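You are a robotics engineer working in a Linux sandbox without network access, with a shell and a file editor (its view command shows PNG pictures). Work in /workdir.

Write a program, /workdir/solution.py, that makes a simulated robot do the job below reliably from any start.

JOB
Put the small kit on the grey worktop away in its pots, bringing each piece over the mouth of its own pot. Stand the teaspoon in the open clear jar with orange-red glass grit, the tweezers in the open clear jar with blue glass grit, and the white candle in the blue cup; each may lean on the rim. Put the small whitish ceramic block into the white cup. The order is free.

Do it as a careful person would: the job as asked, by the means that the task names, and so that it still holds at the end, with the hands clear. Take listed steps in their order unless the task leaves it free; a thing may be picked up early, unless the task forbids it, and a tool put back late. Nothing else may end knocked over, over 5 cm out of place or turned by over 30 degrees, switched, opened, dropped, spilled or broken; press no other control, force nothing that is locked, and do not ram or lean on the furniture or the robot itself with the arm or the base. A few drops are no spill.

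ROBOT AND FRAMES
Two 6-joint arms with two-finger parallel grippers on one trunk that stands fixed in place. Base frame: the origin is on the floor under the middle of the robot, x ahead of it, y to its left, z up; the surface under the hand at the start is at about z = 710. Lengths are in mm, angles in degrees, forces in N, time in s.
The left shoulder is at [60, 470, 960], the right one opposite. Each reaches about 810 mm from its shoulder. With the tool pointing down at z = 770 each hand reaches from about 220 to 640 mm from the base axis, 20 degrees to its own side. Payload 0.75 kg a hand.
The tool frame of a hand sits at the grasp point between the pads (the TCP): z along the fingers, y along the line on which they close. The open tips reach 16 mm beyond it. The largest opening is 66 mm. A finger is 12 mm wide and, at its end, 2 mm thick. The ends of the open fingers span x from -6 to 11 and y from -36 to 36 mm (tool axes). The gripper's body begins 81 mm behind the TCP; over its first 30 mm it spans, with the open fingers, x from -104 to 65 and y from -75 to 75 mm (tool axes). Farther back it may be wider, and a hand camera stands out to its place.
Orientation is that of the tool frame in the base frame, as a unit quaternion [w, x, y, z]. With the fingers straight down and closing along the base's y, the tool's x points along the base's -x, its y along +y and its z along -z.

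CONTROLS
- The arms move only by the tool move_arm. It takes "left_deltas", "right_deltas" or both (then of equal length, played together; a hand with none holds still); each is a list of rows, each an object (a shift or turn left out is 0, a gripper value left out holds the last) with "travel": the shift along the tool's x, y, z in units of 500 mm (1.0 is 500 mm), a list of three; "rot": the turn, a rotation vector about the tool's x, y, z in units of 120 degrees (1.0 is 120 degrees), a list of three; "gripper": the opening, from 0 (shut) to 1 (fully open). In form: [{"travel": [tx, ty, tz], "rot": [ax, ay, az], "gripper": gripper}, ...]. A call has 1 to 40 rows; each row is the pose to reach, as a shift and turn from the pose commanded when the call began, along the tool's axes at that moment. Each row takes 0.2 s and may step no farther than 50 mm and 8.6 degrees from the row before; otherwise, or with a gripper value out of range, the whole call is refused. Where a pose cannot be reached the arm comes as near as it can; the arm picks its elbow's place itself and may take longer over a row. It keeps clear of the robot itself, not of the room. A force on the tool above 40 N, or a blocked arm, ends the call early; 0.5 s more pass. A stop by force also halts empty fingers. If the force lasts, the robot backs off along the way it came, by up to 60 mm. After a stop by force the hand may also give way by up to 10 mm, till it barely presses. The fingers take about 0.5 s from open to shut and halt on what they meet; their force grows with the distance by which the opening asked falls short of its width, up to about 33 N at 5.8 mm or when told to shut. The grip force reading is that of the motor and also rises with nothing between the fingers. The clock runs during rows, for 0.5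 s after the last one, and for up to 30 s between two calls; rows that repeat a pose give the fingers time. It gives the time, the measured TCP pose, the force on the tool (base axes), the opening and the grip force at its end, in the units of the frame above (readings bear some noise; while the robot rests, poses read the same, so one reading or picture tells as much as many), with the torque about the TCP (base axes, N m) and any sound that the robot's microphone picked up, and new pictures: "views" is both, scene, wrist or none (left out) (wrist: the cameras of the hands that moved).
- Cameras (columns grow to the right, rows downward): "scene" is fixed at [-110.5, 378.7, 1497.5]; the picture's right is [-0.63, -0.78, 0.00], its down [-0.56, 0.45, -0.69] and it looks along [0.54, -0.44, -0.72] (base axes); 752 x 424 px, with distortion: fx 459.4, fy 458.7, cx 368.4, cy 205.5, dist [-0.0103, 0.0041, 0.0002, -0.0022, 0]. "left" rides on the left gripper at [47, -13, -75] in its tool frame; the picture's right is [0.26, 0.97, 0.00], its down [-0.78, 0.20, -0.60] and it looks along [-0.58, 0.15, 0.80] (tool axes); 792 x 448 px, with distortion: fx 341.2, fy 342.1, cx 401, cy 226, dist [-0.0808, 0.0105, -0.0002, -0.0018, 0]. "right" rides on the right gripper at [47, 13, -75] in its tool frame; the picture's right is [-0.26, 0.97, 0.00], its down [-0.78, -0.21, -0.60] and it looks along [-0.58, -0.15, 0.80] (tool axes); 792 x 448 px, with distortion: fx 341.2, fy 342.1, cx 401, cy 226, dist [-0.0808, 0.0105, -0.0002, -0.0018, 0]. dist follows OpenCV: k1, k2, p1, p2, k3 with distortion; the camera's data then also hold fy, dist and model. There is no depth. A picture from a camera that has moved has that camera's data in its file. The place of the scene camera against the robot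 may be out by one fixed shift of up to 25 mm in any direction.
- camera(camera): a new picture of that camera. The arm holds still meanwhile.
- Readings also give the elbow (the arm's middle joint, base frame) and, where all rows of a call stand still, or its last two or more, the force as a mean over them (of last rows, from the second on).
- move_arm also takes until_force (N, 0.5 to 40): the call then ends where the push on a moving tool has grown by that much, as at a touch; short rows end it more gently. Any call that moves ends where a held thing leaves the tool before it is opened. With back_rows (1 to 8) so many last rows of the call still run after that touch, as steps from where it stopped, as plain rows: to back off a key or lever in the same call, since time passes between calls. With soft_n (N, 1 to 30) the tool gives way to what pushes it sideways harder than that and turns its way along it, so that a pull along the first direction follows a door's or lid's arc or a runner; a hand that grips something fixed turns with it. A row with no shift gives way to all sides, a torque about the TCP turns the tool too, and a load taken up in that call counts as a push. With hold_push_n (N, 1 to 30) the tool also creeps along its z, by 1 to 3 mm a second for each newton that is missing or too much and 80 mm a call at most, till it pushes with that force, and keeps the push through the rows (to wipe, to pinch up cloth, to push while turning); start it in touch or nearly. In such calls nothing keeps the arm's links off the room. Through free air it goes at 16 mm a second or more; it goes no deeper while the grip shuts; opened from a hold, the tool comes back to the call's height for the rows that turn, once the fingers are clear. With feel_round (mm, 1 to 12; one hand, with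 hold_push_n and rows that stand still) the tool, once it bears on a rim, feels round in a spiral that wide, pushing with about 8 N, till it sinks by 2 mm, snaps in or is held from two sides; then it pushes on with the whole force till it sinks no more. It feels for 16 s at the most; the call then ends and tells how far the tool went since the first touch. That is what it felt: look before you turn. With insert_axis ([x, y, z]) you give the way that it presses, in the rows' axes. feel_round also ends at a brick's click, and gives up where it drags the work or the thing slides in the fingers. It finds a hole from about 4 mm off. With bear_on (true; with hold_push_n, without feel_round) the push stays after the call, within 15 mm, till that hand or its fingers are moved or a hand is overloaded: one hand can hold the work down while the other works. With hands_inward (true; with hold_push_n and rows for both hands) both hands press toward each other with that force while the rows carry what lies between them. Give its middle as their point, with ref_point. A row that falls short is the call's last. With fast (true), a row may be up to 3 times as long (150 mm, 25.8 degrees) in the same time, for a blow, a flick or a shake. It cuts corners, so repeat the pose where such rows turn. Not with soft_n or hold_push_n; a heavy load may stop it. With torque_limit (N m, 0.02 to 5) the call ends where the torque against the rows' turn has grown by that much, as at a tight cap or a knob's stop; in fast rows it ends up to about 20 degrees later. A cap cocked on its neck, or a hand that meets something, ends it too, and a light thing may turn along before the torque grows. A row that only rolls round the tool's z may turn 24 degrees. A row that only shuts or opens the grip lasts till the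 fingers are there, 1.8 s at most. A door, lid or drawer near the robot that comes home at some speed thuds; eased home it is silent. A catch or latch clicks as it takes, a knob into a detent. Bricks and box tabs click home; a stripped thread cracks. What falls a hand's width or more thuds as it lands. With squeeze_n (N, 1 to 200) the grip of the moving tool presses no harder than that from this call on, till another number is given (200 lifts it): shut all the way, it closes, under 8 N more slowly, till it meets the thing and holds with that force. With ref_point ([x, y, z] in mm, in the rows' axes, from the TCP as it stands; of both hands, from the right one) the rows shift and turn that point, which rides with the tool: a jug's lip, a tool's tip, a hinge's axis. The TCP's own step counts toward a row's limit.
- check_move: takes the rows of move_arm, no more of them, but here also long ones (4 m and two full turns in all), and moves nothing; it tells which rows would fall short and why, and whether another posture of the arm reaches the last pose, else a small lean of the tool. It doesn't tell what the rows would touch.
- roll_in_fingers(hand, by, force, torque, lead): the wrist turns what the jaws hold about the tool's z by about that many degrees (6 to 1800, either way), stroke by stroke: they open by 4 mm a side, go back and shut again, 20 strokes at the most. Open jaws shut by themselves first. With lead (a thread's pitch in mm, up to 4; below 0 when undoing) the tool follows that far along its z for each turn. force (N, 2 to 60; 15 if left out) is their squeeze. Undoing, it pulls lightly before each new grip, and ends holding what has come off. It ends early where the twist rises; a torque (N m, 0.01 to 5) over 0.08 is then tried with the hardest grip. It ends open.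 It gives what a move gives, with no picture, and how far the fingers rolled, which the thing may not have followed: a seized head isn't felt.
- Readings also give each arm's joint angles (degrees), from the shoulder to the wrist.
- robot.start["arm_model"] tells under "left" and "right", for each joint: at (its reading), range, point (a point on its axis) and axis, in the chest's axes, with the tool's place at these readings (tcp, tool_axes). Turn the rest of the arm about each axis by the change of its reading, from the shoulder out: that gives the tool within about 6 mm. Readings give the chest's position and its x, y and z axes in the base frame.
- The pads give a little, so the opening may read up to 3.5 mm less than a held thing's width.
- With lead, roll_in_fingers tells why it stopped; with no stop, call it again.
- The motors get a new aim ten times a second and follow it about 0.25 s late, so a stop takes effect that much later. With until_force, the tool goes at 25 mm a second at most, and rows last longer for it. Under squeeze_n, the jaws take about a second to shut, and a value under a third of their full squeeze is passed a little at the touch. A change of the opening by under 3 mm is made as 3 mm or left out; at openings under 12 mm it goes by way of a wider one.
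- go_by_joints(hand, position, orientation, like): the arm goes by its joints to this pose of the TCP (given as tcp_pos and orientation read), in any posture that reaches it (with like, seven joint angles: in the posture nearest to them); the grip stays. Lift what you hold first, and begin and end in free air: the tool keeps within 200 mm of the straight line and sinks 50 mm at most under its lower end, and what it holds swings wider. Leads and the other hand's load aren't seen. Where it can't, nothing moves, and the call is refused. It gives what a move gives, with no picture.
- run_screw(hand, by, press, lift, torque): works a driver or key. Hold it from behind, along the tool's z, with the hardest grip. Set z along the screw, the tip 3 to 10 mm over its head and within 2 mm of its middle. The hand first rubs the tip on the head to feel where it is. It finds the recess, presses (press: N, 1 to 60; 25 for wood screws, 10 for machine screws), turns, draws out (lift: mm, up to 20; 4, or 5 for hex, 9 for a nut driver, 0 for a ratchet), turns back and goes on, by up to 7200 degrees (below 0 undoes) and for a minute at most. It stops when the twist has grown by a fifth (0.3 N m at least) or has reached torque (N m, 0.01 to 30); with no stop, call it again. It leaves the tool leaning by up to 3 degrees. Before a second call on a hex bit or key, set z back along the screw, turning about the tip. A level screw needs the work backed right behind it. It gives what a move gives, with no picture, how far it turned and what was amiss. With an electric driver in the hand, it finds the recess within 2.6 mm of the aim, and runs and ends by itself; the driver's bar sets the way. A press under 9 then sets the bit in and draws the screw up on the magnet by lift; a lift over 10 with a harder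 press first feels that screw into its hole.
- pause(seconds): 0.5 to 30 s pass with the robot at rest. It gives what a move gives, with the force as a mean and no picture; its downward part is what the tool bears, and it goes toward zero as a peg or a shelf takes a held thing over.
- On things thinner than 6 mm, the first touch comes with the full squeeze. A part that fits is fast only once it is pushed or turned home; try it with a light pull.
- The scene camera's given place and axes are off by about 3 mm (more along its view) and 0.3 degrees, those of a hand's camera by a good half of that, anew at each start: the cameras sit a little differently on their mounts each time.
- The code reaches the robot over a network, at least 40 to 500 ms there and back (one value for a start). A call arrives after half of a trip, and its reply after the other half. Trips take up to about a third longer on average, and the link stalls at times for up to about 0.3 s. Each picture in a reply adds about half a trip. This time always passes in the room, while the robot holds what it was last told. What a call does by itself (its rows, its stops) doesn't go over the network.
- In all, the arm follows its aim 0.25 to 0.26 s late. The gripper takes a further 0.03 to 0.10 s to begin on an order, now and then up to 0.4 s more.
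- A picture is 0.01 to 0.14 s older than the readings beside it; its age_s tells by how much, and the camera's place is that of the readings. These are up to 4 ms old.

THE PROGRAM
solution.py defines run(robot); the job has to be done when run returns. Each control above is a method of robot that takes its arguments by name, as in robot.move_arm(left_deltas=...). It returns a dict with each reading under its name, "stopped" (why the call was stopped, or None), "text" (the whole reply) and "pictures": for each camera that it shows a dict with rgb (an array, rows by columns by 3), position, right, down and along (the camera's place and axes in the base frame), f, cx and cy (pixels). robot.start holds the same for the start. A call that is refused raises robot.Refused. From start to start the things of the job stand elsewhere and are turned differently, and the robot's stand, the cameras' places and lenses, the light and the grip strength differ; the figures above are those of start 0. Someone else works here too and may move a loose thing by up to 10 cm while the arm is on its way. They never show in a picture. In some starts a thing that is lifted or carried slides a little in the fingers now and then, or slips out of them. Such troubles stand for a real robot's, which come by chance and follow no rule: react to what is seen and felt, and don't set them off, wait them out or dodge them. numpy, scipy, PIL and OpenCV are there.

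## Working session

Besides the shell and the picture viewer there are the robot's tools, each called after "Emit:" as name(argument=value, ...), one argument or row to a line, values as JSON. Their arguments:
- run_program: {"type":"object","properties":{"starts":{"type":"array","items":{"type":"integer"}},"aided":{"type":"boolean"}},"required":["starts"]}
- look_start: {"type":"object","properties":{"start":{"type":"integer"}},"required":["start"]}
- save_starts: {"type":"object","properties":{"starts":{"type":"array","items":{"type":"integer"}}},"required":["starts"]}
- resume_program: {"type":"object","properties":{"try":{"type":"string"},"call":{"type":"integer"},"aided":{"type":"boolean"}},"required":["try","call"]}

Start 0 reads:
time_s: 0.0
left_tcp_pos: [386.9, 267.7, 1040.3]
left_orientation: [-0.005, 0.0, 1.0, 0.004]
left_ft_force: [0.8, 0.4, 0.8]
left_wrist_torque: [0.08, 0.06, -0.04]
left_gripper_width: 65.9
left_grip_force: 0.0
left_joint angles: [31.8, 5.4, 0.0, 87.2, 0.0, 88.3, 31.7]
left_elbow: [134.2, 424.0, 1252.9]
right_tcp_pos: [344.7, -79.1, 1004.6]
right_orientation: [-0.004, -0.001, 1.0, -0.005]
right_ft_force: [-0.4, -0.2, -0.7]
right_wrist_torque: [0.04, -0.01, -0.01]
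right_gripper_width: 65.9
right_grip_force: 0.0
right_joint angles: [53.9, 26.3, 0.0, 63.3, 0.1, 91.1, 53.8]
right_elbow: [169.9, -318.9, 1201.8]
chest position: [0.1, -0.1, 960.0]
chest axes: [[1.0, -0.0002, 0.0], [0.0002, 1.0, 0.0], [0.0, 0.0, 1.0]]
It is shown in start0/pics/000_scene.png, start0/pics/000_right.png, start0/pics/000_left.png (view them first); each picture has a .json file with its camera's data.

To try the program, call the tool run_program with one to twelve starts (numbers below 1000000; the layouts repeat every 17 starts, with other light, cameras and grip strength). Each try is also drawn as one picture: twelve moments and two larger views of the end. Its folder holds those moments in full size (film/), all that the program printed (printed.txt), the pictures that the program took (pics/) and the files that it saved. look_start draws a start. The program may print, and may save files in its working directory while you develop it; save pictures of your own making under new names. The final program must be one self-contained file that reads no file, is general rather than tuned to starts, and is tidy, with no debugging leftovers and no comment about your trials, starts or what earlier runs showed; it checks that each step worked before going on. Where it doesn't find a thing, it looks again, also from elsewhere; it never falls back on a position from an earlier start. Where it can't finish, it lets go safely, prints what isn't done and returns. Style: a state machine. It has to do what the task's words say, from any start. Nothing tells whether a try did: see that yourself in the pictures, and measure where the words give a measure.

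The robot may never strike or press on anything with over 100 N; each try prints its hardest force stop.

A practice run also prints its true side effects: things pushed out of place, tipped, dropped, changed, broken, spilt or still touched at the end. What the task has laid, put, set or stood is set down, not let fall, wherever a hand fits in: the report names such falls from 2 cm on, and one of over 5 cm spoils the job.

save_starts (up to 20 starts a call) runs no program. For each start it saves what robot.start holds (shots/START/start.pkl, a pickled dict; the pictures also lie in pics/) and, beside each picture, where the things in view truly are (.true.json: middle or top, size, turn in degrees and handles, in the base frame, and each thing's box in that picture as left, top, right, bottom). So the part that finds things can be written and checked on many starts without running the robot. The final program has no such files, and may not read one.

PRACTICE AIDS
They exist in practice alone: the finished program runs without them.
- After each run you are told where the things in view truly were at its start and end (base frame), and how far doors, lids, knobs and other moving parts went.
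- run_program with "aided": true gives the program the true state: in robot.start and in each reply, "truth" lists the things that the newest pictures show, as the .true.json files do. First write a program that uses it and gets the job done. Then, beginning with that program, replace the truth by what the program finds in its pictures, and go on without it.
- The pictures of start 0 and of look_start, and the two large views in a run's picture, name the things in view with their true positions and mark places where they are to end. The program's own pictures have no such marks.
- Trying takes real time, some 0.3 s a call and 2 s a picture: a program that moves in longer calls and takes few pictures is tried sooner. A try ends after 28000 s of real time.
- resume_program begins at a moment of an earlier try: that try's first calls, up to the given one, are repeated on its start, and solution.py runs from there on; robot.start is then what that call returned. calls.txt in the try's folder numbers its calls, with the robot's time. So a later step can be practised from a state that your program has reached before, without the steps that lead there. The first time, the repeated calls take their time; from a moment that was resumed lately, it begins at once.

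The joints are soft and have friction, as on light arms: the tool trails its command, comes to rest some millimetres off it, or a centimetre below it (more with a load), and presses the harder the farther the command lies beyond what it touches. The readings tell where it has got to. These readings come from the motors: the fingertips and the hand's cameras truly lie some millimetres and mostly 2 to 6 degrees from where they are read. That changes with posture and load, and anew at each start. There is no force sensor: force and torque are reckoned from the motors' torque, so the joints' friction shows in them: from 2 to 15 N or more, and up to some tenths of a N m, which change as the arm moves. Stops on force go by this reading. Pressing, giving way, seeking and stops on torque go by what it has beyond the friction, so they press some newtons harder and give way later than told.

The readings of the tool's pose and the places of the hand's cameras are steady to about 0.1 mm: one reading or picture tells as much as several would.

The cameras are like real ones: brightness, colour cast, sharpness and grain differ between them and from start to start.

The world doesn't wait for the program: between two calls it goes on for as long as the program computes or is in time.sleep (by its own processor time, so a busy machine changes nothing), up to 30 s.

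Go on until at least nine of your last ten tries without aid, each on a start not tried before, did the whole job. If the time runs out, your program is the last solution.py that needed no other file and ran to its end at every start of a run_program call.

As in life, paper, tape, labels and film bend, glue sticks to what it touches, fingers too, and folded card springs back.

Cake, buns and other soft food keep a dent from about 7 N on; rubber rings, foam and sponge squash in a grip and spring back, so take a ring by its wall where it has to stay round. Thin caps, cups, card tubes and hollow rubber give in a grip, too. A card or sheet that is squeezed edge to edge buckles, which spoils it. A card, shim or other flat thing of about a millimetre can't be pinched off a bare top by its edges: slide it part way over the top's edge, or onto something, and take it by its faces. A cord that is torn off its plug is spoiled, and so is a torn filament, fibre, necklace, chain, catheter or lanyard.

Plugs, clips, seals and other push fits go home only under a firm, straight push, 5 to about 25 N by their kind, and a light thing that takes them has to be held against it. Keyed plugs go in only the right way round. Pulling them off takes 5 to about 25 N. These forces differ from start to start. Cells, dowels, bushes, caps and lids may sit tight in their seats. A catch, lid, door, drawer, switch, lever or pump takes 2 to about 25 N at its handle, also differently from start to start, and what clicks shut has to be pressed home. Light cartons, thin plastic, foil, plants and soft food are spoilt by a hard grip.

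```bash
cd /workdir; ls -laR . | head -50; cat start0/pics/*.json; nproc; free -g; python3 -c "import cv2, scipy, numpy; print(cv2.__version__, scipy.__version__, numpy.__version__)"; pip list 2>/dev/null
```

```text
.:
total 16
drwxr-xr-x  4 agent agent 4096 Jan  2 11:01 .
drwxr-xr-x 22 root  root  4096 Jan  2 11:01 ..
drwxr-xr-x  2 agent agent 4096 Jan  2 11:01 pics
drwxr-xr-x  3 agent agent 4096 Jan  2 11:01 start0

./pics:
total 8
drwxr-xr-x 2 agent agent 4096 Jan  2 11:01 .
drwxr-xr-x 4 agent agent 4096 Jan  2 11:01 ..

./start0:
total 12
drwxr-xr-x 3 agent agent 4096 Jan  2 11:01 .
drwxr-xr-x 4 agent agent 4096 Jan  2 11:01 ..
drwxr-xr-x 2 agent agent 4096 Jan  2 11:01 pics

./start0/pics:
total 1492
drwxr-xr-x 2 agent agent   4096 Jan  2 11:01 .
drwxr-xr-x 3 agent agent   4096 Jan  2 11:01 ..
-rw-r--r-- 1 agent agent    275 Jan  1  1970 000_left.json
-rw-r--r-- 1 agent agent 448535 Jan  1  1970 000_left.png
-rw-r--r-- 1 agent agent    276 Jan  1  1970 000_right.json
-rw-r--r-- 1 agent agent 542137 Jan  1  1970 000_right.png
-rw-r--r-- 1 agent agent    275 Jan  1  1970 000_scene.json
-rw-r--r-- 1 agent agent 511483 Jan  1  1970 000_scene.png
{"position": [340.8, 254.7, 1115.1], "right": [-0.2561, 0.9666, 0.0106], "down": [0.7834, 0.2011, 0.5882], "along": [0.5664, 0.159, -0.8087], "f": 341.2, "cx": 401.0, "cy": 226.0, "fy": 342.1, "dist": [-0.0808, 0.0105, -0.0002, -0.0018, 0], "model": "radial", "age_s": 0.076}{"position": [297.9, -66.4, 1080.2], "right": [0.2546, 0.967, -0.013], "down": [0.7821, -0.1979, 0.5909], "along": [0.5688, -0.1606, -0.8067], "f": 341.2, "cx": 401.0, "cy": 226.0, "fy": 342.1, "dist": [-0.0808, 0.0105, -0.0002, -0.0018, 0], "model": "radial", "age_s": 0.094}{"position": [-110.5, 378.7, 1497.5], "right": [-0.6301, -0.7765, 0.0], "down": [-0.5591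, 0.4537, -0.6939], "along": [0.5388, -0.4373, -0.72], "f": 459.4, "cx": 368.4, "cy": 205.5, "fy": 458.7, "dist": [-0.0103, 0.0041, 0.0002, -0.0022, 0], "model": "radial", "age_s": 0.097}2
               total        used        free      shared  buff/cache   available
Mem:               3           0           3           0           0           3
Swap:              0           0           0
4.12.0 1.16.1 2.3.5
```

View /workdir/start0/pics/000_scene.png

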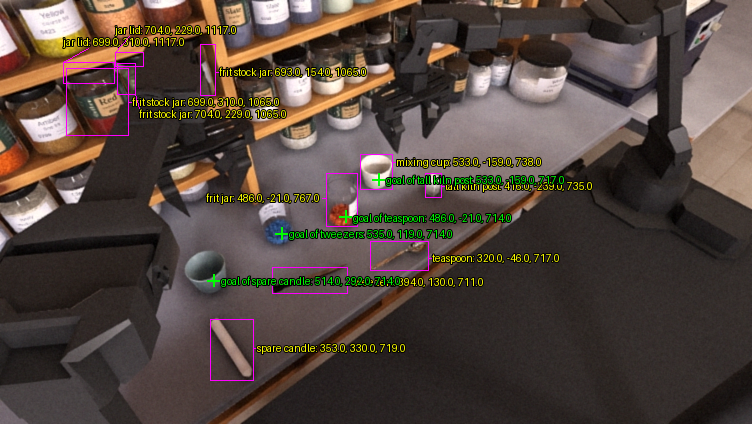

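View /workdir/start0/pics/000_right.png

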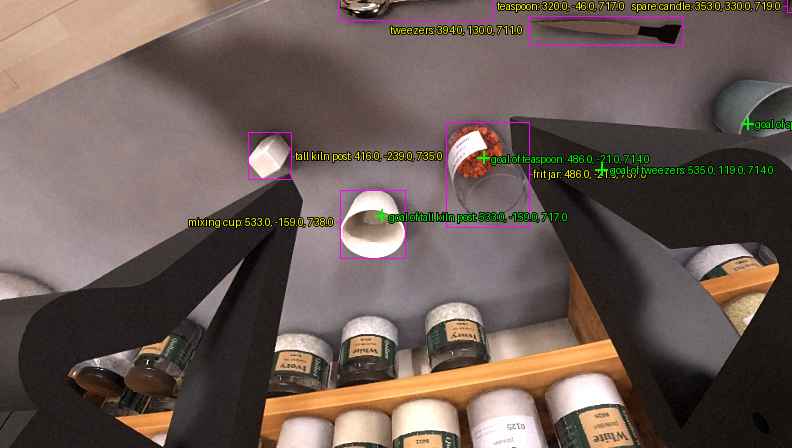

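View /workdir/start0/pics/000_left.png

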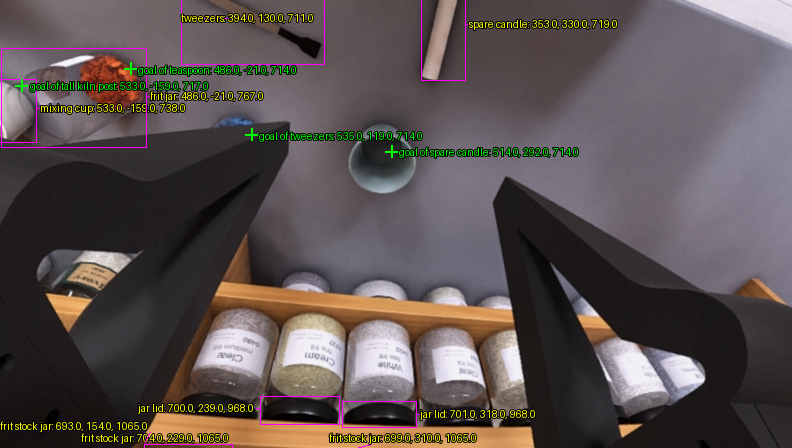

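Emit:
save_starts(
  starts=[0,1,2,3,4,5,6,7,8,9,10,11,12,13,14,15,16],
)

```text
shots/0: start.pkl, pics/000_scene.true.json, pics/000_right.true.json, pics/000_left.true.json
shots/1: start.pkl, pics/000_scene.true.json, pics/000_right.true.json, pics/000_left.true.json
shots/2: start.pkl, pics/000_scene.true.json, pics/000_right.true.json, pics/000_left.true.json
shots/3: start.pkl, pics/000_scene.true.json, pics/000_right.true.json, pics/000_left.true.json
shots/4: start.pkl, pics/000_scene.true.json, pics/000_right.true.json, pics/000_left.true.json
shots/5: start.pkl, pics/000_scene.true.json, pics/000_right.true.json, pics/000_left.true.json
shots/6: start.pkl, pics/000_scene.true.json, pics/000_right.true.json, pics/000_left.true.json
shots/7: start.pkl, pics/000_scene.true.json, pics/000_right.true.json, pics/000_left.true.json
shots/8: start.pkl, pics/000_scene.true.json, pics/000_right.true.json, pics/000_left.true.json
shots/9: start.pkl, pics/000_scene.true.json, pics/000_right.true.json, pics/000_left.true.json
shots/10: start.pkl, pics/000_scene.true.json, pics/000_right.true.json, pics/000_left.true.json
shots/11: start.pkl, pics/000_scene.true.json, pics/000_right.true.json, pics/000_left.true.json
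shots/12: start.pkl, pics/000_scene.true.json, pics/000_right.true.json, pics/000_left.true.json
shots/13: start.pkl, pics/000_scene.true.json, pics/000_right.true.json, pics/000_left.true.json
shots/14: start.pkl, pics/000_scene.true.json, pics/000_right.true.json, pics/000_left.true.json
shots/15: start.pkl, pics/000_scene.true.json, pics/000_right.true.json, pics/000_left.true.json
shots/16: start.pkl, pics/000_scene.true.json, pics/000_right.true.json, pics/000_left.true.json
```

```bash
cd /workdir; ls -R shots/0; cat shots/0/pics/000_scene.true.json; echo; cat shots/0/pics/000_right.true.json; echo; python3 -c "
import pickle
d=pickle.load(open('shots/0/start.pkl','rb'))
for k,v in d.items():
    if k=='pictures':
        for c,p in v.items(): print(c,{a:(b if a!='rgb' else b.shape) for a,b in p.items()})
    else: print(k,':',v)
"
```

```text
shots/0:
pics
start.pkl

shots/0/pics:
000_left.json
000_left.png
000_left.true.json
000_right.json
000_right.png
000_right.true.json
000_scene.json
000_scene.png
000_scene.true.json
{"time_s": 0.0, "things": [{"name": "teaspoon", "centre": [320.0, -46.0, 717.0], "size": [140.0, 29.0, 14.0], "yaw": -102.0, "tilt": 0, "foot_top_z": [710.0, 724.0], "handles": [[324.0, -27.0, 717.0]], "box": [370, 241, 428, 270]}, {"name": "jar use orange", "top": [486.0, -21.0, 714.0], "size": [40.0, 40.0], "yaw": -41.0}, {"name": "tweezers", "centre": [394.0, 130.0, 711.0], "size": [159.0, 18.0, 2.0], "yaw": -108.0, "tilt": 0, "foot_top_z": [710.0, 712.0], "box": [272, 267, 347, 293]}, {"name": "jar use blue", "top": [535.0, 119.0, 714.0], "size": [40.0, 40.0], "yaw": 84.0}, {"name": "spare candle", "centre": [353.0, 330.0, 719.0], "size": [18.0, 18.0, 134.0], "yaw": -90.0, "tilt": 90, "foot_top_z": [709.0, 729.0], "box": [210, 319, 253, 380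]}, {"name": "cup", "top": [514.0, 292.0, 714.0], "size": [39.0, 39.0], "yaw": 98.0}, {"name": "tall kiln post", "centre": [416.0, -239.0, 735.0], "size": [26.0, 26.0, 50.0], "yaw": -169.0, "tilt": 0, "foot_top_z": [710.0, 760.0], "box": [425, 173, 441, 197]}, {"name": "mixing cup", "centre": [533.0, -159.0, 738.0], "size": [76.0, 74.0, 56.0], "yaw": 73.0, "tilt": 0, "foot_top_z": [710.0, 766.0], "box": [360, 154, 392, 189]}, {"name": "frit jar", "centre": [486.0, -21.0, 767.0], "size": [67.0, 67.0, 114.0], "yaw": -41.0, "tilt": 0, "foot_top_z": [710.0, 824.0], "box": [326, 173, 357, 226]}, {"name": "frit stock jar", "centre": [699.0, 310.0, 1065.0], "size": [77.0, 77.0, 114.0], "yaw": -84.0, "tilt": 0, "foot_top_z": [1008.0, 1122.0], "box": [66, 68, 128, 135]}, {"name": "frit stock jar", "centre": [704.0, 229.0, 1065.0], "size": [77.0, 77.0, 114.0], "yaw": -82.0, "tilt": 0, "foot_top_z": [1008.0, 1122.0], "box": [117, 63, 135, 94]}, {"name": "jar lid", "centre": [700.0, 239.0, 968.0], "size": [74.0, 74.0, 14.0], "yaw": -109.0, "tilt": 0, "foot_top_z": [961.0, 975.0]}, {"name": "jar lid", "centre": [699.0, 310.0, 1117.0], "size": [74.0, 74.0, 14.0], "yaw": -84.0, "tilt": 0, "foot_top_z": [1110.0, 1124.0], "box": [63, 62, 114, 83]}, {"name": "jar lid", "centre": [701.0, 318.0, 968.0], "size": [74.0, 74.0, 14.0], "yaw": -98.0, "tilt": 0, "foot_top_z": [961.0, 975.0]}, {"name": "frit stock jar", "centre": [693.0, 154.0, 1065.0], "size": [67.0, 67.0, 114.0], "yaw": -104.0, "tilt": 0, "foot_top_z": [1008.0, 1122.0], "box": [200, 44, 215, 95]}, {"name": "jar lid", "centre": [704.0, 229.0, 1117.0], "size": [74.0, 74.0, 14.0], "yaw": -82.0, "tilt": 0, "foot_top_z": [1110.0, 1124.0], "box": [115, 52, 143, 66]}]}
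{"time_s": 0.0, "things": [{"name": "teaspoon", "centre": [320.0, -46.0, 717.0], "size": [140.0, 29.0, 14.0], "yaw": -102.0, "tilt": 0, "foot_top_z": [710.0, 724.0], "handles": [[324.0, -27.0, 717.0]], "box": [339, -17, 493, 20]}, {"name": "jar use orange", "top": [486.0, -21.0, 714.0], "size": [40.0, 40.0], "yaw": -41.0}, {"name": "tweezers", "centre": [394.0, 130.0, 711.0], "size": [159.0, 18.0, 2.0], "yaw": -108.0, "tilt": 0, "foot_top_z": [710.0, 712.0], "box": [529, 16, 683, 45]}, {"name": "jar use blue", "top": [535.0, 119.0, 714.0], "size": [40.0, 40.0], "yaw": 84.0}, {"name": "spare candle", "centre": [353.0, 330.0, 719.0], "size": [18.0, 18.0, 134.0], "yaw": -90.0, "tilt": 90, "foot_top_z": [709.0, 729.0], "box": [787, -2, 801, 12]}, {"name": "cup", "top": [514.0, 292.0, 714.0], "size": [39.0, 39.0], "yaw": 98.0}, {"name": "tall kiln post", "centre": [416.0, -239.0, 735.0], "size": [26.0, 26.0, 50.0], "yaw": -169.0, "tilt": 0, "foot_top_z": [710.0, 760.0], "box": [248, 132, 291, 179]}, {"name": "mixing cup", "centre": [533.0, -159.0, 738.0], "size": [76.0, 74.0, 56.0], "yaw": 73.0, "tilt": 0, "foot_top_z": [710.0, 766.0], "box": [340, 190, 405, 258]}, {"name": "frit jar", "centre": [486.0, -21.0, 767.0], "size": [67.0, 67.0, 114.0], "yaw": -41.0, "tilt": 0, "foot_top_z": [710.0, 824.0], "box": [446, 122, 529, 227]}, {"name": "frit stock jar", "centre": [699.0, 310.0, 1065.0], "size": [77.0, 77.0, 114.0], "yaw": -84.0, "tilt": 0, "foot_top_z": [1008.0, 1122.0]}, {"name": "frit stock jar", "centre": [704.0, 229.0, 1065.0], "size": [77.0, 77.0, 114.0], "yaw": -82.0, "tilt": 0, "foot_top_z": [1008.0, 1122.0]}, {"name": "jar lid", "centre": [700.0, 239.0, 968.0], "size": [74.0, 74.0, 14.0], "yaw": -109.0, "tilt": 0, "foot_top_z": [961.0, 975.0]}, {"name": "jar lid",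 "centre": [699.0, 310.0, 1117.0], "size": [74.0, 74.0, 14.0], "yaw": -84.0, "tilt": 0, "foot_top_z": [1110.0, 1124.0]}, {"name": "jar lid", "centre": [701.0, 318.0, 968.0], "size": [74.0, 74.0, 14.0], "yaw": -98.0, "tilt": 0, "foot_top_z": [961.0, 975.0]}, {"name": "frit stock jar", "centre": [693.0, 154.0, 1065.0], "size": [67.0, 67.0, 114.0], "yaw": -104.0, "tilt": 0, "foot_top_z": [1008.0, 1122.0]}, {"name": "jar lid", "centre": [704.0, 229.0, 1117.0], "size": [74.0, 74.0, 14.0], "yaw": -82.0, "tilt": 0, "foot_top_z": [1110.0, 1124.0]}]}
stopped : None
text : time_s: 0.0
left_tcp_pos: [386.9, 267.7, 1040.3]
left_orientation: [-0.005, 0.0, 1.0, 0.004]
left_ft_force: [0.8, 0.4, 0.8]
left_wrist_torque: [0.08, 0.06, -0.04]
left_gripper_width: 65.9
left_grip_force: 0.0
left_joint angles: [31.8, 5.4, 0.0, 87.2, 0.0, 88.3, 31.7]
left_elbow: [134.2, 424.0, 1252.9]
right_tcp_pos: [344.7, -79.1, 1004.6]
right_orientation: [-0.004, -0.001, 1.0, -0.005]
right_ft_force: [-0.4, -0.2, -0.7]
right_wrist_torque: [0.04, -0.01, -0.01]
right_gripper_width: 65.9
right_grip_force: 0.0
right_joint angles: [53.9, 26.3, 0.0, 63.3, 0.1, 91.1, 53.8]
right_elbow: [169.9, -318.9, 1201.8]
chest position: [0.1, -0.1, 960.0]
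chest axes: [[1.0, -0.0002, 0.0], [0.0002, 1.0, 0.0], [0.0, 0.0, 1.0]]
time_s : 0.0
left_tcp_pos : [386.9, 267.7, 1040.3]
left_orientation : [-0.005, 0.0, 1.0, 0.004]
left_ft_force : [0.8, 0.4, 0.8]
left_wrist_torque : [0.08, 0.06, -0.04]
left_gripper_width : 65.9
left_grip_force : 0.0
left_joint angles : [31.8, 5.4, 0.0, 87.2, 0.0, 88.3, 31.7]
left_elbow : [134.2, 424.0, 1252.9]
right_tcp_pos : [344.7, -79.1, 1004.6]
right_orientation : [-0.004, -0.001, 1.0, -0.005]
right_ft_force : [-0.4, -0.2, -0.7]
right_wrist_torque : [0.04, -0.01, -0.01]
right_gripper_width : 65.9
right_grip_force : 0.0
right_joint angles : [53.9, 26.3, 0.0, 63.3, 0.1, 91.1, 53.8]
right_elbow : [169.9, -318.9, 1201.8]
chest position : [0.1, -0.1, 960.0]
chest axes : [[1.0, -0.0002, 0.0], [0.0002, 1.0, 0.0], [0.0, 0.0, 1.0]]
scene {'position': array([-110.5,  378.7, 1497.5]), 'right': array([-0.6301, -0.7765,  0.    ]), 'down': array([-0.5591,  0.4537, -0.6939]), 'along': array([ 0.5388, -0.4373, -0.72  ]), 'f': 459.4, 'cx': 368.4, 'cy': 205.5, 'fy': 458.7, 'dist': array([-0.0103,  0.0041,  0.0002, -0.0022,  0.    ]), 'model': 'radial', 'age_s': 0.097, 'rgb': (424, 752, 3)}
right {'position': array([ 297.9,  -66.4, 1080.2]), 'right': array([ 0.2546,  0.967 , -0.013 ]), 'down': array([ 0.7821, -0.1979,  0.5909]), 'along': array([ 0.5688, -0.1606, -0.8067]), 'f': 341.2, 'cx': 401.0, 'cy': 226.0, 'fy': 342.1, 'dist': array([-0.0808,  0.0105, -0.0002, -0.0018,  0.    ]), 'model': 'radial', 'age_s': 0.094, 'rgb': (448, 792, 3)}
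left {'position': array([ 340.8,  254.7, 1115.1]), 'right': array([-0.2561,  0.9666,  0.0106]), 'down': array([0.7834, 0.2011, 0.5882]), 'along': array([ 0.5664,  0.159 , -0.8087]), 'f': 341.2, 'cx': 401.0, 'cy': 226.0, 'fy': 342.1, 'dist': array([-0.0808,  0.0105, -0.0002, -0.0018,  0.    ]), 'model': 'radial', 'age_s': 0.076, 'rgb': (448, 792, 3)}
arm_model : {'left': {'at': [31.77, 5.37, 0.0, 87.15, -0.02, 88.25, 31.72], 'range': [[-175.0, 175.0], [-104.0, 70.0], [0.0, 0.0], [2.0, 178.0], [-175.0, 175.0], [-105.0, 126.0], [-175.0, 175.0]], 'point': [[60.0, 470.0, -48.1], [60.0, 470.0, 0.0], [60.0, 470.0, 0.0], [134.3, 424.0, 293.1], [304.1, 318.8, 284.3], [389.1, 266.2, 279.9], [387.9, 267.0, 175.2]], 'axis': [[0.0, 0.0, -1.0], [0.5266, 0.8501, 0.0], [0.0, 0.0, 0.0], [0.5266, 0.8501, 0.0], [-0.8493, 0.5261, 0.044], [0.5266, 0.8501, 0.0003], [0.0114, -0.0075, 0.9999]], 'slides': [False, False, False, False, False, False, False], 'tcp': [386.9, 267.7, 80.2], 'tool_axes': [[-0.9999, 0.0, 0.0106], [0.0001, 1.0, 0.0075], [-0.0106, 0.0075, -0.9999]]}, 'right': {'at': [53.9, 26.33, 0.0, 63.34, 0.06, 91.14, 53.78], 'range': [[-175.0, 175.0], [-104.0, 70.0], [0.0, 0.0], [2.0, 178.0], [-175.0, 175.0], [-105.0, 126.0], [-175.0, 175.0]], 'point': [[60.0, -470.0, -48.0], [60.0, -470.0, 0.0], [60.0, -470.0, 0.0], [169.8, -319.4, 242.5], [287.7, -157.8, 243.6], [346.6, -77.0, 244.2], [345.6, -78.1, 139.5]], 'axis': [[0.0, 0.0, 1.0], [-0.808, 0.5891, 0.0], [0.0, 0.0, 0.0], [-0.808, 0.5891, 0.0], [0.5891, 0.808, 0.0058], [-0.808, 0.5891, 0.0011], [-0.0092, -0.0107, -0.9999]], 'slides': [False, False, False, False, False, False, False], 'tcp': [344.8, -79.1, 44.5], 'tool_axes': [[-1.0, -0.0014, 0.0084], [-0.0015, 0.9999, -0.0107], [-0.0084, -0.0107, -0.9999]]}}
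```

```bash
cd /workdir; mkdir -p tools view; cat > tools/summ.py <<'E'
import json,pickle,glob,numpy as np
for s in range(17):
    d=pickle.load(open(f'shots/{s}/start.pkl','rb'))
    T={}
    for c in ['scene','left','right']:
        for t in json.load(open(f'shots/{s}/pics/000_{c}.true.json'))['things']:
            key=(t['name'],tuple(t.get('centre',t.get('top'))))
            T[key]=t
    print('==',s,'L',d['left_tcp_pos'],'R',d['right_tcp_pos'],'cam',d['pictures']['scene']['position'],d['pictures']['scene']['along'],d['pictures']['scene']['f'], 'chest',d['chest position'], d['arm_model']['left']['point'][1], d['arm_model']['right']['point'][1])
    for k,t in sorted(T.items()):
        if t['name'] in('frit stock jar','jar lid'): continue
        print('   ',t['name'],t.get('centre',t.get('top')),t['size'],t['yaw'],t.get('tilt'),t.get('foot_top_z'),t.get('handles',''))
E
python3 tools/summ.py
python3 -c "
import cv2,numpy as np
ims=[cv2.imread(f'shots/{s}/pics/000_scene.png') for s in range(17)]
print([i.shape for i in ims])
for k in range(3):
    sub=ims[k*6:(k+1)*6]
    sub=[cv2.resize(i,(752,424)) for i in sub]
    while len(sub)<6: sub.append(np.zeros_like(sub[0]))
    cv2.imwrite(f'view/sc{k}.png',np.vstack([np.hstack(sub[i*2:i*2+2]) for i in range(3)]))
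"
```

```text
== 0 L [386.9, 267.7, 1040.3] R [344.7, -79.1, 1004.6] cam [-110.5  378.7 1497.5] [ 0.5388 -0.4373 -0.72  ] 459.4 chest [0.1, -0.1, 960.0] [60.0, 470.0, 0.0] [60.0, -470.0, 0.0]
    cup [514.0, 292.0, 714.0] [39.0, 39.0] 98.0 None None 
    frit jar [486.0, -21.0, 767.0] [67.0, 67.0, 114.0] -41.0 0 [710.0, 824.0] 
    jar use blue [535.0, 119.0, 714.0] [40.0, 40.0] 84.0 None None 
    jar use orange [486.0, -21.0, 714.0] [40.0, 40.0] -41.0 None None 
    mixing cup [533.0, -159.0, 738.0] [76.0, 74.0, 56.0] 73.0 0 [710.0, 766.0] 
    spare candle [353.0, 330.0, 719.0] [18.0, 18.0, 134.0] -90.0 90 [709.0, 729.0] 
    tall kiln post [416.0, -239.0, 735.0] [26.0, 26.0, 50.0] -169.0 0 [710.0, 760.0] 
    teaspoon [320.0, -46.0, 717.0] [140.0, 29.0, 14.0] -102.0 0 [710.0, 724.0] [[324.0, -27.0, 717.0]]
    tweezers [394.0, 130.0, 711.0] [159.0, 18.0, 2.0] -108.0 0 [710.0, 712.0] 
== 1 L [409.1, 224.6, 974.1] R [331.0, -125.3, 985.6] cam [-572.5  971.1 1920.8] [ 0.5516 -0.5697 -0.6093] 573.8 chest [0.0, 0.0, 959.9] [60.0, 470.0, 0.0] [60.0, -470.0, 0.0]
    cup [512.0, 207.0, 714.0] [39.0, 39.0] 129.0 None None 
    frit jar [462.0, 92.0, 767.0] [67.0, 67.0, 114.0] 93.0 0 [710.0, 824.0] 
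    frit jar [478.0, -43.0, 767.0] [67.0, 67.0, 114.0] 106.0 0 [710.0, 824.0] 
    jar use blue [462.0, 92.0, 714.0] [40.0, 40.0] 93.0 None None 
    jar use orange [478.0, -43.0, 714.0] [40.0, 40.0] 106.0 None None 
    mixing cup [490.0, -208.0, 738.0] [76.0, 74.0, 56.0] 45.0 0 [710.0, 766.0] 
    mixing cup [512.0, 207.0, 738.0] [76.0, 74.0, 56.0] 129.0 0 [710.0, 766.0] 
    spare candle [353.0, 280.0, 719.0] [18.0, 18.0, 134.0] -90.0 90 [709.0, 729.0] 
    tall kiln post [515.0, -339.0, 735.0] [26.0, 26.0, 50.0] -6.0 0 [710.0, 760.0] 
    teaspoon [352.0, -229.0, 717.0] [140.0, 29.0, 14.0] -101.0 0 [710.0, 724.0] [[356.0, -210.0, 717.0]]
    tweezers [477.0, 353.0, 711.0] [159.0, 18.0, 2.0] 81.0 0 [710.0, 712.0] 
[(424, 752, 3), (424, 752, 3), (424, 752, 3), (424, 752, 3), (424, 752, 3), (424, 752, 3), (424, 752, 3), (424, 752, 3), (424, 752, 3), (424, 752, 3), (424, 752, 3), (424, 752, 3), (424, 752, 3), (424, 752, 3), (424, 752, 3), (424, 752, 3), (424, 752, 3)]Traceback (most recent call last):
  File "/workdir/tools/summ.py", line 12, in <module>
    print('   ',t['name'],t.get('centre',t.get('top')),t['size'],t['yaw'],t.get('tilt'),t.get('foot_top_z'),t.get('handles',''))
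                                                       ~^^^^^^^^
KeyError: 'size'
```

```bash
cd /workdir; sed -i "s/t\['size'\],t\['yaw'\]/t.get('size'),t.get('yaw')/; s/if t\['name'\] in('frit stock jar','jar lid'): continue/if t['name'] in('frit stock jar','jar lid'): continue/" tools/summ.py; python3 tools/summ.py
```

```text
== 0 L [386.9, 267.7, 1040.3] R [344.7, -79.1, 1004.6] cam [-110.5  378.7 1497.5] [ 0.5388 -0.4373 -0.72  ] 459.4 chest [0.1, -0.1, 960.0] [60.0, 470.0, 0.0] [60.0, -470.0, 0.0]
    cup [514.0, 292.0, 714.0] [39.0, 39.0] 98.0 None None 
    frit jar [486.0, -21.0, 767.0] [67.0, 67.0, 114.0] -41.0 0 [710.0, 824.0] 
    jar use blue [535.0, 119.0, 714.0] [40.0, 40.0] 84.0 None None 
    jar use orange [486.0, -21.0, 714.0] [40.0, 40.0] -41.0 None None 
    mixing cup [533.0, -159.0, 738.0] [76.0, 74.0, 56.0] 73.0 0 [710.0, 766.0] 
    spare candle [353.0, 330.0, 719.0] [18.0, 18.0, 134.0] -90.0 90 [709.0, 729.0] 
    tall kiln post [416.0, -239.0, 735.0] [26.0, 26.0, 50.0] -169.0 0 [710.0, 760.0] 
    teaspoon [320.0, -46.0, 717.0] [140.0, 29.0, 14.0] -102.0 0 [710.0, 724.0] [[324.0, -27.0, 717.0]]
    tweezers [394.0, 130.0, 711.0] [159.0, 18.0, 2.0] -108.0 0 [710.0, 712.0] 
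== 1 L [409.1, 224.6, 974.1] R [331.0, -125.3, 985.6] cam [-572.5  971.1 1920.8] [ 0.5516 -0.5697 -0.6093] 573.8 chest [0.0, 0.0, 959.9] [60.0, 470.0, 0.0] [60.0, -470.0, 0.0]
    cup [512.0, 207.0, 714.0] [39.0, 39.0] 129.0 None None 
    frit jar [462.0, 92.0, 767.0] [67.0, 67.0, 114.0] 93.0 0 [710.0, 824.0] 
    frit jar [478.0, -43.0, 767.0] [67.0, 67.0, 114.0] 106.0 0 [710.0, 824.0] 
    jar use blue [462.0, 92.0, 714.0] [40.0, 40.0] 93.0 None None 
    jar use orange [478.0, -43.0, 714.0] [40.0, 40.0] 106.0 None None 
    mixing cup [490.0, -208.0, 738.0] [76.0, 74.0, 56.0] 45.0 0 [710.0, 766.0] 
    mixing cup [512.0, 207.0, 738.0] [76.0, 74.0, 56.0] 129.0 0 [710.0, 766.0] 
    spare candle [353.0, 280.0, 719.0] [18.0, 18.0, 134.0] -90.0 90 [709.0, 729.0] 
    tall kiln post [515.0, -339.0, 735.0] [26.0, 26.0, 50.0] -6.0 0 [710.0, 760.0] 
    teaspoon [352.0, -229.0, 717.0] [140.0, 29.0, 14.0] -101.0 0 [710.0, 724.0] [[356.0, -210.0, 717.0]]
    tweezers [477.0, 353.0, 711.0] [159.0, 18.0, 2.0] 81.0 0 [710.0, 712.0] 
    tweezers arm [479.0, 365.0, 715.0] None None None None 
== 2 L [326.0, 138.7, 1019.1] R [326.3, -137.0, 1030.0] cam [ 572.9 -494.5 1564. ] [-0.263   0.4553 -0.8506] 429.0 chest [0.1, 0.0, 960.1] [60.0, 470.0, 0.0] [60.0, -470.0, 0.0]
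    cup [489.0, 192.0, 714.0] [39.0, 39.0] 88.0 None None 
    frit jar [498.0, 83.0, 767.0] [67.0, 67.0, 114.0] 166.0 0 [710.0, 824.0] 
    frit jar [524.0, -43.0, 767.0] [67.0, 67.0, 114.0] 26.0 0 [710.0, 824.0] 
    jar use blue [498.0, 83.0, 714.0] [40.0, 40.0] 166.0 None None 
    jar use orange [524.0, -43.0, 714.0] [40.0, 40.0] 26.0 None None 
    mixing cup [489.0, 192.0, 738.0] [76.0, 74.0, 56.0] 88.0 0 [710.0, 766.0] 
    mixing cup [533.0, -292.0, 738.0] [76.0, 74.0, 56.0] 11.0 0 [710.0, 766.0] 
    spare candle [353.0, 280.0, 719.0] [18.0, 18.0, 134.0] -90.0 90 [709.0, 729.0] 
    tall kiln post [344.0, -278.0, 735.0] [26.0, 26.0, 50.0] 170.0 0 [710.0, 760.0] 
    teaspoon [356.0, -175.0, 717.0] [140.0, 29.0, 14.0] -152.0 0 [710.0, 724.0] [[373.0, -166.0, 717.0]]
    tweezers [435.0, 112.0, 711.0] [159.0, 18.0, 2.0] 86.0 0 [710.0, 712.0] 
    tweezers arm [436.0, 125.0, 715.0] None None None None 
== 3 L [397.0, 320.9, 989.4] R [352.4, -27.0, 976.9] cam [-108.9  345.4 1583.3] [ 0.5235 -0.2923 -0.8003] 573.8 chest [-0.1, 0.0, 960.1] [60.0, 470.0, 0.0] [60.0, -470.0, 0.0]
    cup [518.0, 388.0, 714.0] [39.0, 39.0] -25.0 None None 
    frit jar [513.0, 214.0, 767.0] [67.0, 67.0, 114.0] 46.0 0 [710.0, 824.0] 
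    frit jar [540.0, 41.0, 767.0] [67.0, 67.0, 114.0] 122.0 0 [710.0, 824.0] 
    jar use blue [513.0, 214.0, 714.0] [40.0, 40.0] 46.0 None None 
    jar use orange [540.0, 41.0, 714.0] [40.0, 40.0] 122.0 None None 
    mixing cup [502.0, -130.0, 738.0] [76.0, 74.0, 56.0] 144.0 0 [710.0, 766.0] 
    mixing cup [518.0, 388.0, 738.0] [76.0, 74.0, 56.0] -25.0 0 [710.0, 766.0] 
    spare candle [353.0, 380.0, 719.0] [18.0, 18.0, 134.0] -90.0 90 [709.0, 729.0] 
    tall kiln post [471.0, -221.0, 735.0] [26.0, 26.0, 50.0] 23.0 0 [710.0, 760.0] 
    teaspoon [328.0, 30.0, 717.0] [140.0, 29.0, 14.0] -161.0 0 [710.0, 724.0] [[346.0, 37.0, 717.0]]
    tweezers [382.0, 141.0, 711.0] [159.0, 18.0, 2.0] -33.0 0 [710.0, 712.0] 
    tweezers arm [392.0, 135.0, 715.0] None None None None 
== 4 L [356.5, 283.3, 1019.8] R [287.4, -32.1, 949.9] cam [-168.4  431.7 1454.6] [ 0.5496 -0.4954 -0.6727] 447.9 chest [0.0, 0.1, 960.0] [60.0, 470.0, 0.0] [60.0, -470.0, 0.0]
    cup [442.0, 296.0, 714.0] [39.0, 39.0] -2.0 None None 
    frit jar [422.0, 110.0, 767.0] [67.0, 67.0, 114.0] 125.0 0 [710.0, 824.0] 
    frit jar [450.0, -16.0, 767.0] [67.0, 67.0, 114.0] -101.0 0 [710.0, 824.0] 
    jar use blue [422.0, 110.0, 714.0] [40.0, 40.0] 125.0 None None 
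    jar use orange [450.0, -16.0, 714.0] [40.0, 40.0] -101.0 None None 
    mixing cup [442.0, 296.0, 738.0] [76.0, 74.0, 56.0] -2.0 0 [710.0, 766.0] 
    mixing cup [447.0, -270.0, 738.0] [76.0, 74.0, 56.0] 7.0 0 [710.0, 766.0] 
    spare candle [303.0, 330.0, 719.0] [18.0, 18.0, 134.0] -90.0 90 [709.0, 729.0] 
    tall kiln post [299.0, -102.0, 735.0] [26.0, 26.0, 50.0] 63.0 0 [710.0, 760.0] 
    teaspoon [324.0, 70.0, 717.0] [140.0, 29.0, 14.0] 97.0 0 [710.0, 724.0] [[326.0, 51.0, 717.0]]
    tweezers [281.0, 240.0, 711.0] [159.0, 18.0, 2.0] 178.0 0 [710.0, 712.0] 
== 5 L [327.9, 134.3, 1040.1] R [308.0, -175.4, 1077.1] cam [ 484.5  484.6 1509.4] [-0.2062 -0.6001 -0.7729] 425.6 chest [0.1, 0.0, 960.1] [60.0, 470.0, 0.0] [60.0, -470.0, 0.0]
    cup [457.0, 164.0, 714.0] [39.0, 39.0] 155.0 None None 
    frit jar [483.0, 55.0, 767.0] [67.0, 67.0, 114.0] -110.0 0 [710.0, 824.0] 
    jar use blue [483.0, 55.0, 714.0] [40.0, 40.0] -110.0 None None 
    jar use orange [486.0, -57.0, 714.0] [40.0, 40.0] -42.0 None None 
    mixing cup [432.0, -305.0, 738.0] [76.0, 74.0, 56.0] -7.0 0 [710.0, 766.0] 
    mixing cup [457.0, 164.0, 738.0] [76.0, 74.0, 56.0] 155.0 0 [710.0, 766.0] 
    spare candle [303.0, 280.0, 719.0] [18.0, 18.0, 134.0] -90.0 90 [709.0, 729.0] 
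    tall kiln post [337.0, -379.0, 735.0] [26.0, 26.0, 50.0] -45.0 0 [710.0, 760.0] 
    teaspoon [391.0, -104.0, 717.0] [140.0, 29.0, 14.0] 82.0 0 [710.0, 724.0] [[389.0, -123.0, 717.0]]
    tweezers [319.0, 44.0, 711.0] [159.0, 18.0, 2.0] -177.0 0 [710.0, 712.0] 
    tweezers arm [306.0, 44.0, 715.0] None None None None 
== 6 L [372.0, 261.3, 984.5] R [337.8, -105.8, 1029.7] cam [ 340.1 -629.8 1430.2] [-0.0725  0.7132 -0.6972] 427.0 chest [-0.0, 0.0, 959.9] [60.0, 470.0, 0.0] [60.0, -470.0, 0.0]
    cup [445.0, 333.0, 714.0] [39.0, 39.0] 24.0 None None 
    frit jar [442.0, 115.0, 767.0] [67.0, 67.0, 114.0] -170.0 0 [710.0, 824.0] 
    jar use blue [442.0, 115.0, 714.0] [40.0, 40.0] -170.0 None None 
    jar use orange [456.0, 11.0, 714.0] [40.0, 40.0] -70.0 None None 
    mixing cup [445.0, 333.0, 738.0] [76.0, 74.0, 56.0] 24.0 0 [710.0, 766.0] 
    mixing cup [454.0, -110.0, 738.0] [76.0, 74.0, 56.0] 111.0 0 [710.0, 766.0] 
    spare candle [303.0, 330.0, 719.0] [18.0, 18.0, 134.0] -90.0 90 [709.0, 729.0] 
    tall kiln post [434.0, -307.0, 735.0] [26.0, 26.0, 50.0] -126.0 0 [710.0, 760.0] 
    teaspoon [318.0, -85.0, 717.0] [140.0, 29.0, 14.0] 14.0 0 [710.0, 724.0] [[299.0, -90.0, 717.0]]
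    tweezers [306.0, 232.0, 711.0] [159.0, 18.0, 2.0] 65.0 0 [710.0, 712.0] 
    tweezers arm [311.0, 243.0, 715.0] None None None None 
== 7 L [317.1, 158.9, 1055.5] R [321.7, -148.6, 1018.7] cam [ -73.5 -325.2 1586. ] [ 0.4299  0.3511 -0.8318] 573.8 chest [-0.0, 0.1, 959.9] [60.0, 470.0, 0.0] [60.0, -470.0, 0.0]
    cup [426.0, 326.0, 714.0] [39.0, 39.0] -91.0 None None 
    jar use blue [378.0, 58.0, 714.0] [40.0, 40.0] -149.0 None None 
    jar use orange [435.0, -63.0, 714.0] [40.0, 40.0] 149.0 None None 
    mixing cup [429.0, -246.0, 738.0] [76.0, 74.0, 56.0] -92.0 0 [710.0, 766.0] 
    powder stock jar [598.0, -197.0, 960.0] [77.0, 77.0, 114.0] -96.0 0 [903.0, 1017.0] 
    spare candle [253.0, 280.0, 719.0] [18.0, 18.0, 134.0] -90.0 90 [709.0, 729.0] 
    tall kiln post [294.0, -252.0, 735.0] [26.0, 26.0, 50.0] 23.0 0 [710.0, 760.0] 
    teaspoon [300.0, -121.0, 717.0] [140.0, 29.0, 14.0] 177.0 0 [710.0, 724.0] [[319.0, -122.0, 717.0]]
    tweezers [307.0, 220.0, 711.0] [159.0, 18.0, 2.0] 170.0 0 [710.0, 712.0] 
== 8 L [378.4, 238.5, 994.5] R [278.7, -80.8, 1040.6] cam [ -46.5  350.3 1522.5] [ 0.4565 -0.3933 -0.7981] 442.2 chest [0.0, -0.0, 960.1] [60.0, 470.0, 0.0] [60.0, -470.0, 0.0]
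    cup [478.0, 280.0, 714.0] [39.0, 39.0] -26.0 None None 
    frit jar [425.0, 134.0, 767.0] [67.0, 67.0, 114.0] 155.0 0 [710.0, 824.0] 
    jar use blue [425.0, 134.0, 714.0] [40.0, 40.0] 155.0 None None 
    jar use orange [463.0, 19.0, 714.0] [40.0, 40.0] -83.0 None None 
    mixing cup [478.0, -108.0, 738.0] [76.0, 74.0, 56.0] 161.0 0 [710.0, 766.0] 
    mixing cup [478.0, 280.0, 738.0] [76.0, 74.0, 56.0] -26.0 0 [710.0, 766.0] 
    spare candle [303.0, 330.0, 719.0] [18.0, 18.0, 134.0] -90.0 90 [709.0, 729.0] 
    tall kiln post [328.0, -201.0, 735.0] [26.0, 26.0, 50.0] -130.0 0 [710.0, 760.0] 
    teaspoon [340.0, 6.0, 717.0] [140.0, 29.0, 14.0] -121.0 0 [710.0, 724.0] [[350.0, 23.0, 717.0]]
    tweezers [339.0, 226.0, 711.0] [159.0, 18.0, 2.0] -107.0 0 [710.0, 712.0] 
    tweezers arm [336.0, 214.0, 715.0] None None None None 
== 9 L [430.8, 244.8, 1002.7] R [332.3, -121.7, 997.1] cam [-211.5  448.  1509.3] [ 0.5376 -0.4426 -0.7178] 573.8 chest [0.1, -0.1, 960.1] [60.0, 470.0, 0.0] [60.0, -470.0, 0.0]
    cup [448.0, 351.0, 714.0] [39.0, 39.0] -63.0 None None 
    jar use blue [412.0, 121.0, 714.0] [40.0, 40.0] -2.0 None None 
    jar use orange [448.0, -32.0, 714.0] [40.0, 40.0] -114.0 None None 
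    mixing cup [384.0, -189.0, 738.0] [76.0, 74.0, 56.0] -49.0 0 [710.0, 766.0] 
    spare candle [303.0, 330.0, 719.0] [18.0, 18.0, 134.0] -90.0 90 [709.0, 729.0] 
    tall kiln post [358.0, -333.0, 735.0] [26.0, 26.0, 50.0] -25.0 0 [710.0, 760.0] 
    teaspoon [262.0, -55.0, 717.0] [140.0, 29.0, 14.0] -98.0 0 [710.0, 724.0] [[265.0, -36.0, 717.0]]
    tweezers [298.0, 212.0, 711.0] [159.0, 18.0, 2.0] 120.0 0 [710.0, 712.0] 
== 10 L [357.6, 218.1, 1062.5] R [351.0, -46.3, 979.5] cam [ 335.4  761.4 1324. ] [-0.0497 -0.8075 -0.5877] 468.7 chest [0.1, 0.0, 960.0] [60.0, 470.0, 0.0] [60.0, -470.0, 0.0]
    cup [462.0, 325.0, 714.0] [39.0, 39.0] -95.0 None None 
    frit jar [445.0, 93.0, 767.0] [67.0, 67.0, 114.0] -127.0 0 [710.0, 824.0] 
    frit jar [457.0, -34.0, 767.0] [67.0, 67.0, 114.0] -164.0 0 [710.0, 824.0] 
    jar use blue [445.0, 93.0, 714.0] [40.0, 40.0] -127.0 None None 
    jar use orange [457.0, -34.0, 714.0] [40.0, 40.0] -164.0 None None 
    mixing cup [352.0, -156.0, 738.0] [76.0, 74.0, 56.0] -135.0 0 [710.0, 766.0] 
    spare candle [303.0, 330.0, 719.0] [18.0, 18.0, 134.0] -90.0 90 [709.0, 729.0] 
    tall kiln post [482.0, -223.0, 735.0] [26.0, 26.0, 50.0] -39.0 0 [710.0, 760.0] 
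    teaspoon [275.0, 42.0, 717.0] [140.0, 29.0, 14.0] -77.0 0 [710.0, 724.0] [[271.0, 61.0, 717.0]]
    tweezers [344.0, 175.0, 711.0] [159.0, 18.0, 2.0] -102.0 0 [710.0, 712.0] 
== 11 L [480.1, 318.8, 973.4] R [287.4, -40.0, 1072.6] cam [ 407.  -676.1 1352.5] [-0.0925  0.7953 -0.5992] 511.6 chest [-0.0, -0.0, 959.8] [60.0, 470.0, 0.0] [60.0, -470.0, 0.0]
    cup [503.0, 273.0, 714.0] [39.0, 39.0] 154.0 None None 
    jar use blue [514.0, 91.0, 714.0] [40.0, 40.0] -134.0 None None 
    jar use orange [485.0, -13.0, 714.0] [40.0, 40.0] 69.0 None None 
    mixing cup [495.0, -144.0, 738.0] [76.0, 74.0, 56.0] 53.0 0 [710.0, 766.0] 
    mixing cup [503.0, 273.0, 738.0] [76.0, 74.0, 56.0] 154.0 0 [710.0, 766.0] 
    spare candle [353.0, 330.0, 719.0] [18.0, 18.0, 134.0] -90.0 90 [709.0, 729.0] 
    tall kiln post [369.0, -250.0, 735.0] [26.0, 26.0, 50.0] -140.0 0 [710.0, 760.0] 
    teaspoon [347.0, 41.0, 717.0] [140.0, 29.0, 14.0] 79.0 0 [710.0, 724.0] [[343.0, 22.0, 717.0]]
    tweezers [527.0, 352.0, 711.0] [159.0, 18.0, 2.0] 3.0 0 [710.0, 712.0] 
== 12 L [266.9, 113.7, 1067.8] R [270.0, -107.6, 1061.2] cam [ 537.2 -490.8 1566.2] [-0.2317  0.4877 -0.8417] 401.2 chest [0.1, 0.1, 959.9] [60.0, 470.0, 0.0] [60.0, -470.0, 0.0]
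    frit jar [428.0, -15.0, 767.0] [67.0, 67.0, 114.0] 18.0 0 [710.0, 824.0] 
    frit jar [524.0, -77.0, 767.0] [67.0, 67.0, 114.0] -16.0 0 [710.0, 824.0] 
    jar use blue [428.0, -15.0, 714.0] [40.0, 40.0] 18.0 None None 
    jar use orange [524.0, -77.0, 714.0] [40.0, 40.0] -16.0 None None 
    mixing cup [527.0, -287.0, 738.0] [76.0, 74.0, 56.0] -101.0 0 [710.0, 766.0] 
    powder stock jar [700.0, -74.0, 1137.0] [77.0, 77.0, 114.0] -102.0 0 [1080.0, 1194.0] 
    spare candle [353.0, 280.0, 719.0] [18.0, 18.0, 134.0] -90.0 90 [709.0, 729.0] 
    tall kiln post [499.0, -201.0, 735.0] [26.0, 26.0, 50.0] -83.0 0 [710.0, 760.0] 
    teaspoon [371.0, -252.0, 717.0] [140.0, 29.0, 14.0] -65.0 0 [710.0, 724.0] [[363.0, -235.0, 717.0]]
    tweezers [306.0, 82.0, 711.0] [159.0, 18.0, 2.0] -105.0 0 [710.0, 712.0] 
    tweezers arm [303.0, 70.0, 715.0] None None None None 
== 13 L [382.7, 259.8, 1012.5] R [331.5, -124.7, 1033.0] cam [ 530.4 -744.2 1830.8] [-0.1632  0.5715 -0.8042] 573.8 chest [-0.2, 0.0, 960.1] [60.0, 470.0, 0.0] [60.0, -470.0, 0.0]
    cup [522.0, 320.0, 714.0] [39.0, 39.0] 166.0 None None 
    frit jar [498.0, 106.0, 767.0] [67.0, 67.0, 114.0] -163.0 0 [710.0, 824.0] 
    jar use orange [518.0, 7.0, 714.0] [40.0, 40.0] 77.0 None None 
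    mixing cup [402.0, -48.0, 738.0] [76.0, 74.0, 56.0] 23.0 0 [710.0, 766.0] 
    mixing cup [522.0, 320.0, 738.0] [76.0, 74.0, 56.0] 166.0 0 [710.0, 766.0] 
    spare candle [353.0, 330.0, 719.0] [18.0, 18.0, 134.0] -90.0 90 [709.0, 729.0] 
    tall kiln post [451.0, -331.0, 735.0] [26.0, 26.0, 50.0] -54.0 0 [710.0, 760.0] 
    teaspoon [386.0, -189.0, 717.0] [140.0, 29.0, 14.0] 141.0 0 [710.0, 724.0] [[401.0, -201.0, 717.0]]
    tweezers [376.0, 145.0, 711.0] [159.0, 18.0, 2.0] 157.0 0 [710.0, 712.0] 
    tweezers arm [365.0, 150.0, 715.0] None None None None 
== 14 L [357.8, 216.5, 1023.9] R [328.0, -134.4, 1004.8] cam [ 579.  -431.9 1549.7] [-0.2834  0.4645 -0.839 ] 447.1 chest [-0.1, 0.0, 959.9] [60.0, 470.0, 0.0] [60.0, -470.0, 0.0]
    cup [483.0, 269.0, 714.0] [39.0, 39.0] -177.0 None None 
    frit jar [426.0, 109.0, 767.0] [67.0, 67.0, 114.0] 36.0 0 [710.0, 824.0] 
    frit jar [490.0, -80.0, 767.0] [67.0, 67.0, 114.0] -149.0 0 [710.0, 824.0] 
    jar use blue [426.0, 109.0, 714.0] [40.0, 40.0] 36.0 None None 
    jar use orange [490.0, -80.0, 714.0] [40.0, 40.0] -149.0 None None 
    mixing cup [458.0, -235.0, 738.0] [76.0, 74.0, 56.0] -153.0 0 [710.0, 766.0] 
    spare candle [303.0, 330.0, 719.0] [18.0, 18.0, 134.0] -90.0 90 [709.0, 729.0] 
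    tall kiln post [343.0, -298.0, 735.0] [26.0, 26.0, 50.0] -123.0 0 [710.0, 760.0] 
    teaspoon [363.0, -119.0, 717.0] [140.0, 29.0, 14.0] 104.0 0 [710.0, 724.0] [[368.0, -138.0, 717.0]]
    tweezers [520.0, 191.0, 711.0] [159.0, 18.0, 2.0] -5.0 0 [710.0, 712.0] 
== 15 L [406.4, 274.7, 1037.1] R [342.5, -89.1, 1030.6] cam [-125.8  381.1 1475.4] [ 0.5388 -0.4338 -0.7222] 443.7 chest [-0.0, -0.0, 959.9] [60.0, 470.0, 0.0] [60.0, -470.0, 0.0]
    cup [488.0, 204.0, 714.0] [39.0, 39.0] -162.0 None None 
    jar use blue [362.0, 194.0, 714.0] [40.0, 40.0] 32.0 None None 
    jar use orange [472.0, -85.0, 714.0] [40.0, 40.0] -148.0 None None 
    mixing cup [438.0, -223.0, 738.0] [76.0, 74.0, 56.0] 11.0 0 [710.0, 766.0] 
    spare candle [303.0, 330.0, 719.0] [18.0, 18.0, 134.0] -90.0 90 [709.0, 729.0] 
    tall kiln post [277.0, -322.0, 735.0] [26.0, 26.0, 50.0] 6.0 0 [710.0, 760.0] 
    teaspoon [367.0, 13.0, 717.0] [140.0, 29.0, 14.0] -116.0 0 [710.0, 724.0] [[375.0, 30.0, 717.0]]
    tweezers [290.0, 285.0, 711.0] [159.0, 18.0, 2.0] -173.0 0 [710.0, 712.0] 
== 16 L [355.1, 343.5, 1056.2] R [288.9, -27.8, 1075.9] cam [ 496.8  739.6 1351.6] [-0.2161 -0.747  -0.6287] 418.6 chest [0.0, 0.1, 960.0] [60.0, 470.0, 0.0] [60.0, -470.0, 0.0]
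    cup [487.0, 366.0, 714.0] [39.0, 39.0] 110.0 None None 
    jar use blue [453.0, 222.0, 714.0] [40.0, 40.0] -49.0 None None 
    jar use orange [449.0, 59.0, 714.0] [40.0, 40.0] 60.0 None None 
    mixing cup [418.0, -139.0, 738.0] [76.0, 74.0, 56.0] -159.0 0 [710.0, 766.0] 
    spare candle [303.0, 380.0, 719.0] [18.0, 18.0, 134.0] -90.0 90 [709.0, 729.0] 
    tall kiln post [392.0, -41.0, 735.0] [26.0, 26.0, 50.0] 155.0 0 [710.0, 760.0] 
    teaspoon [350.0, 127.0, 717.0] [140.0, 29.0, 14.0] -73.0 0 [710.0, 724.0] [[344.0, 145.0, 717.0]]
    tweezers [315.0, 286.0, 711.0] [159.0, 18.0, 2.0] 166.0 0 [710.0, 712.0] 
```

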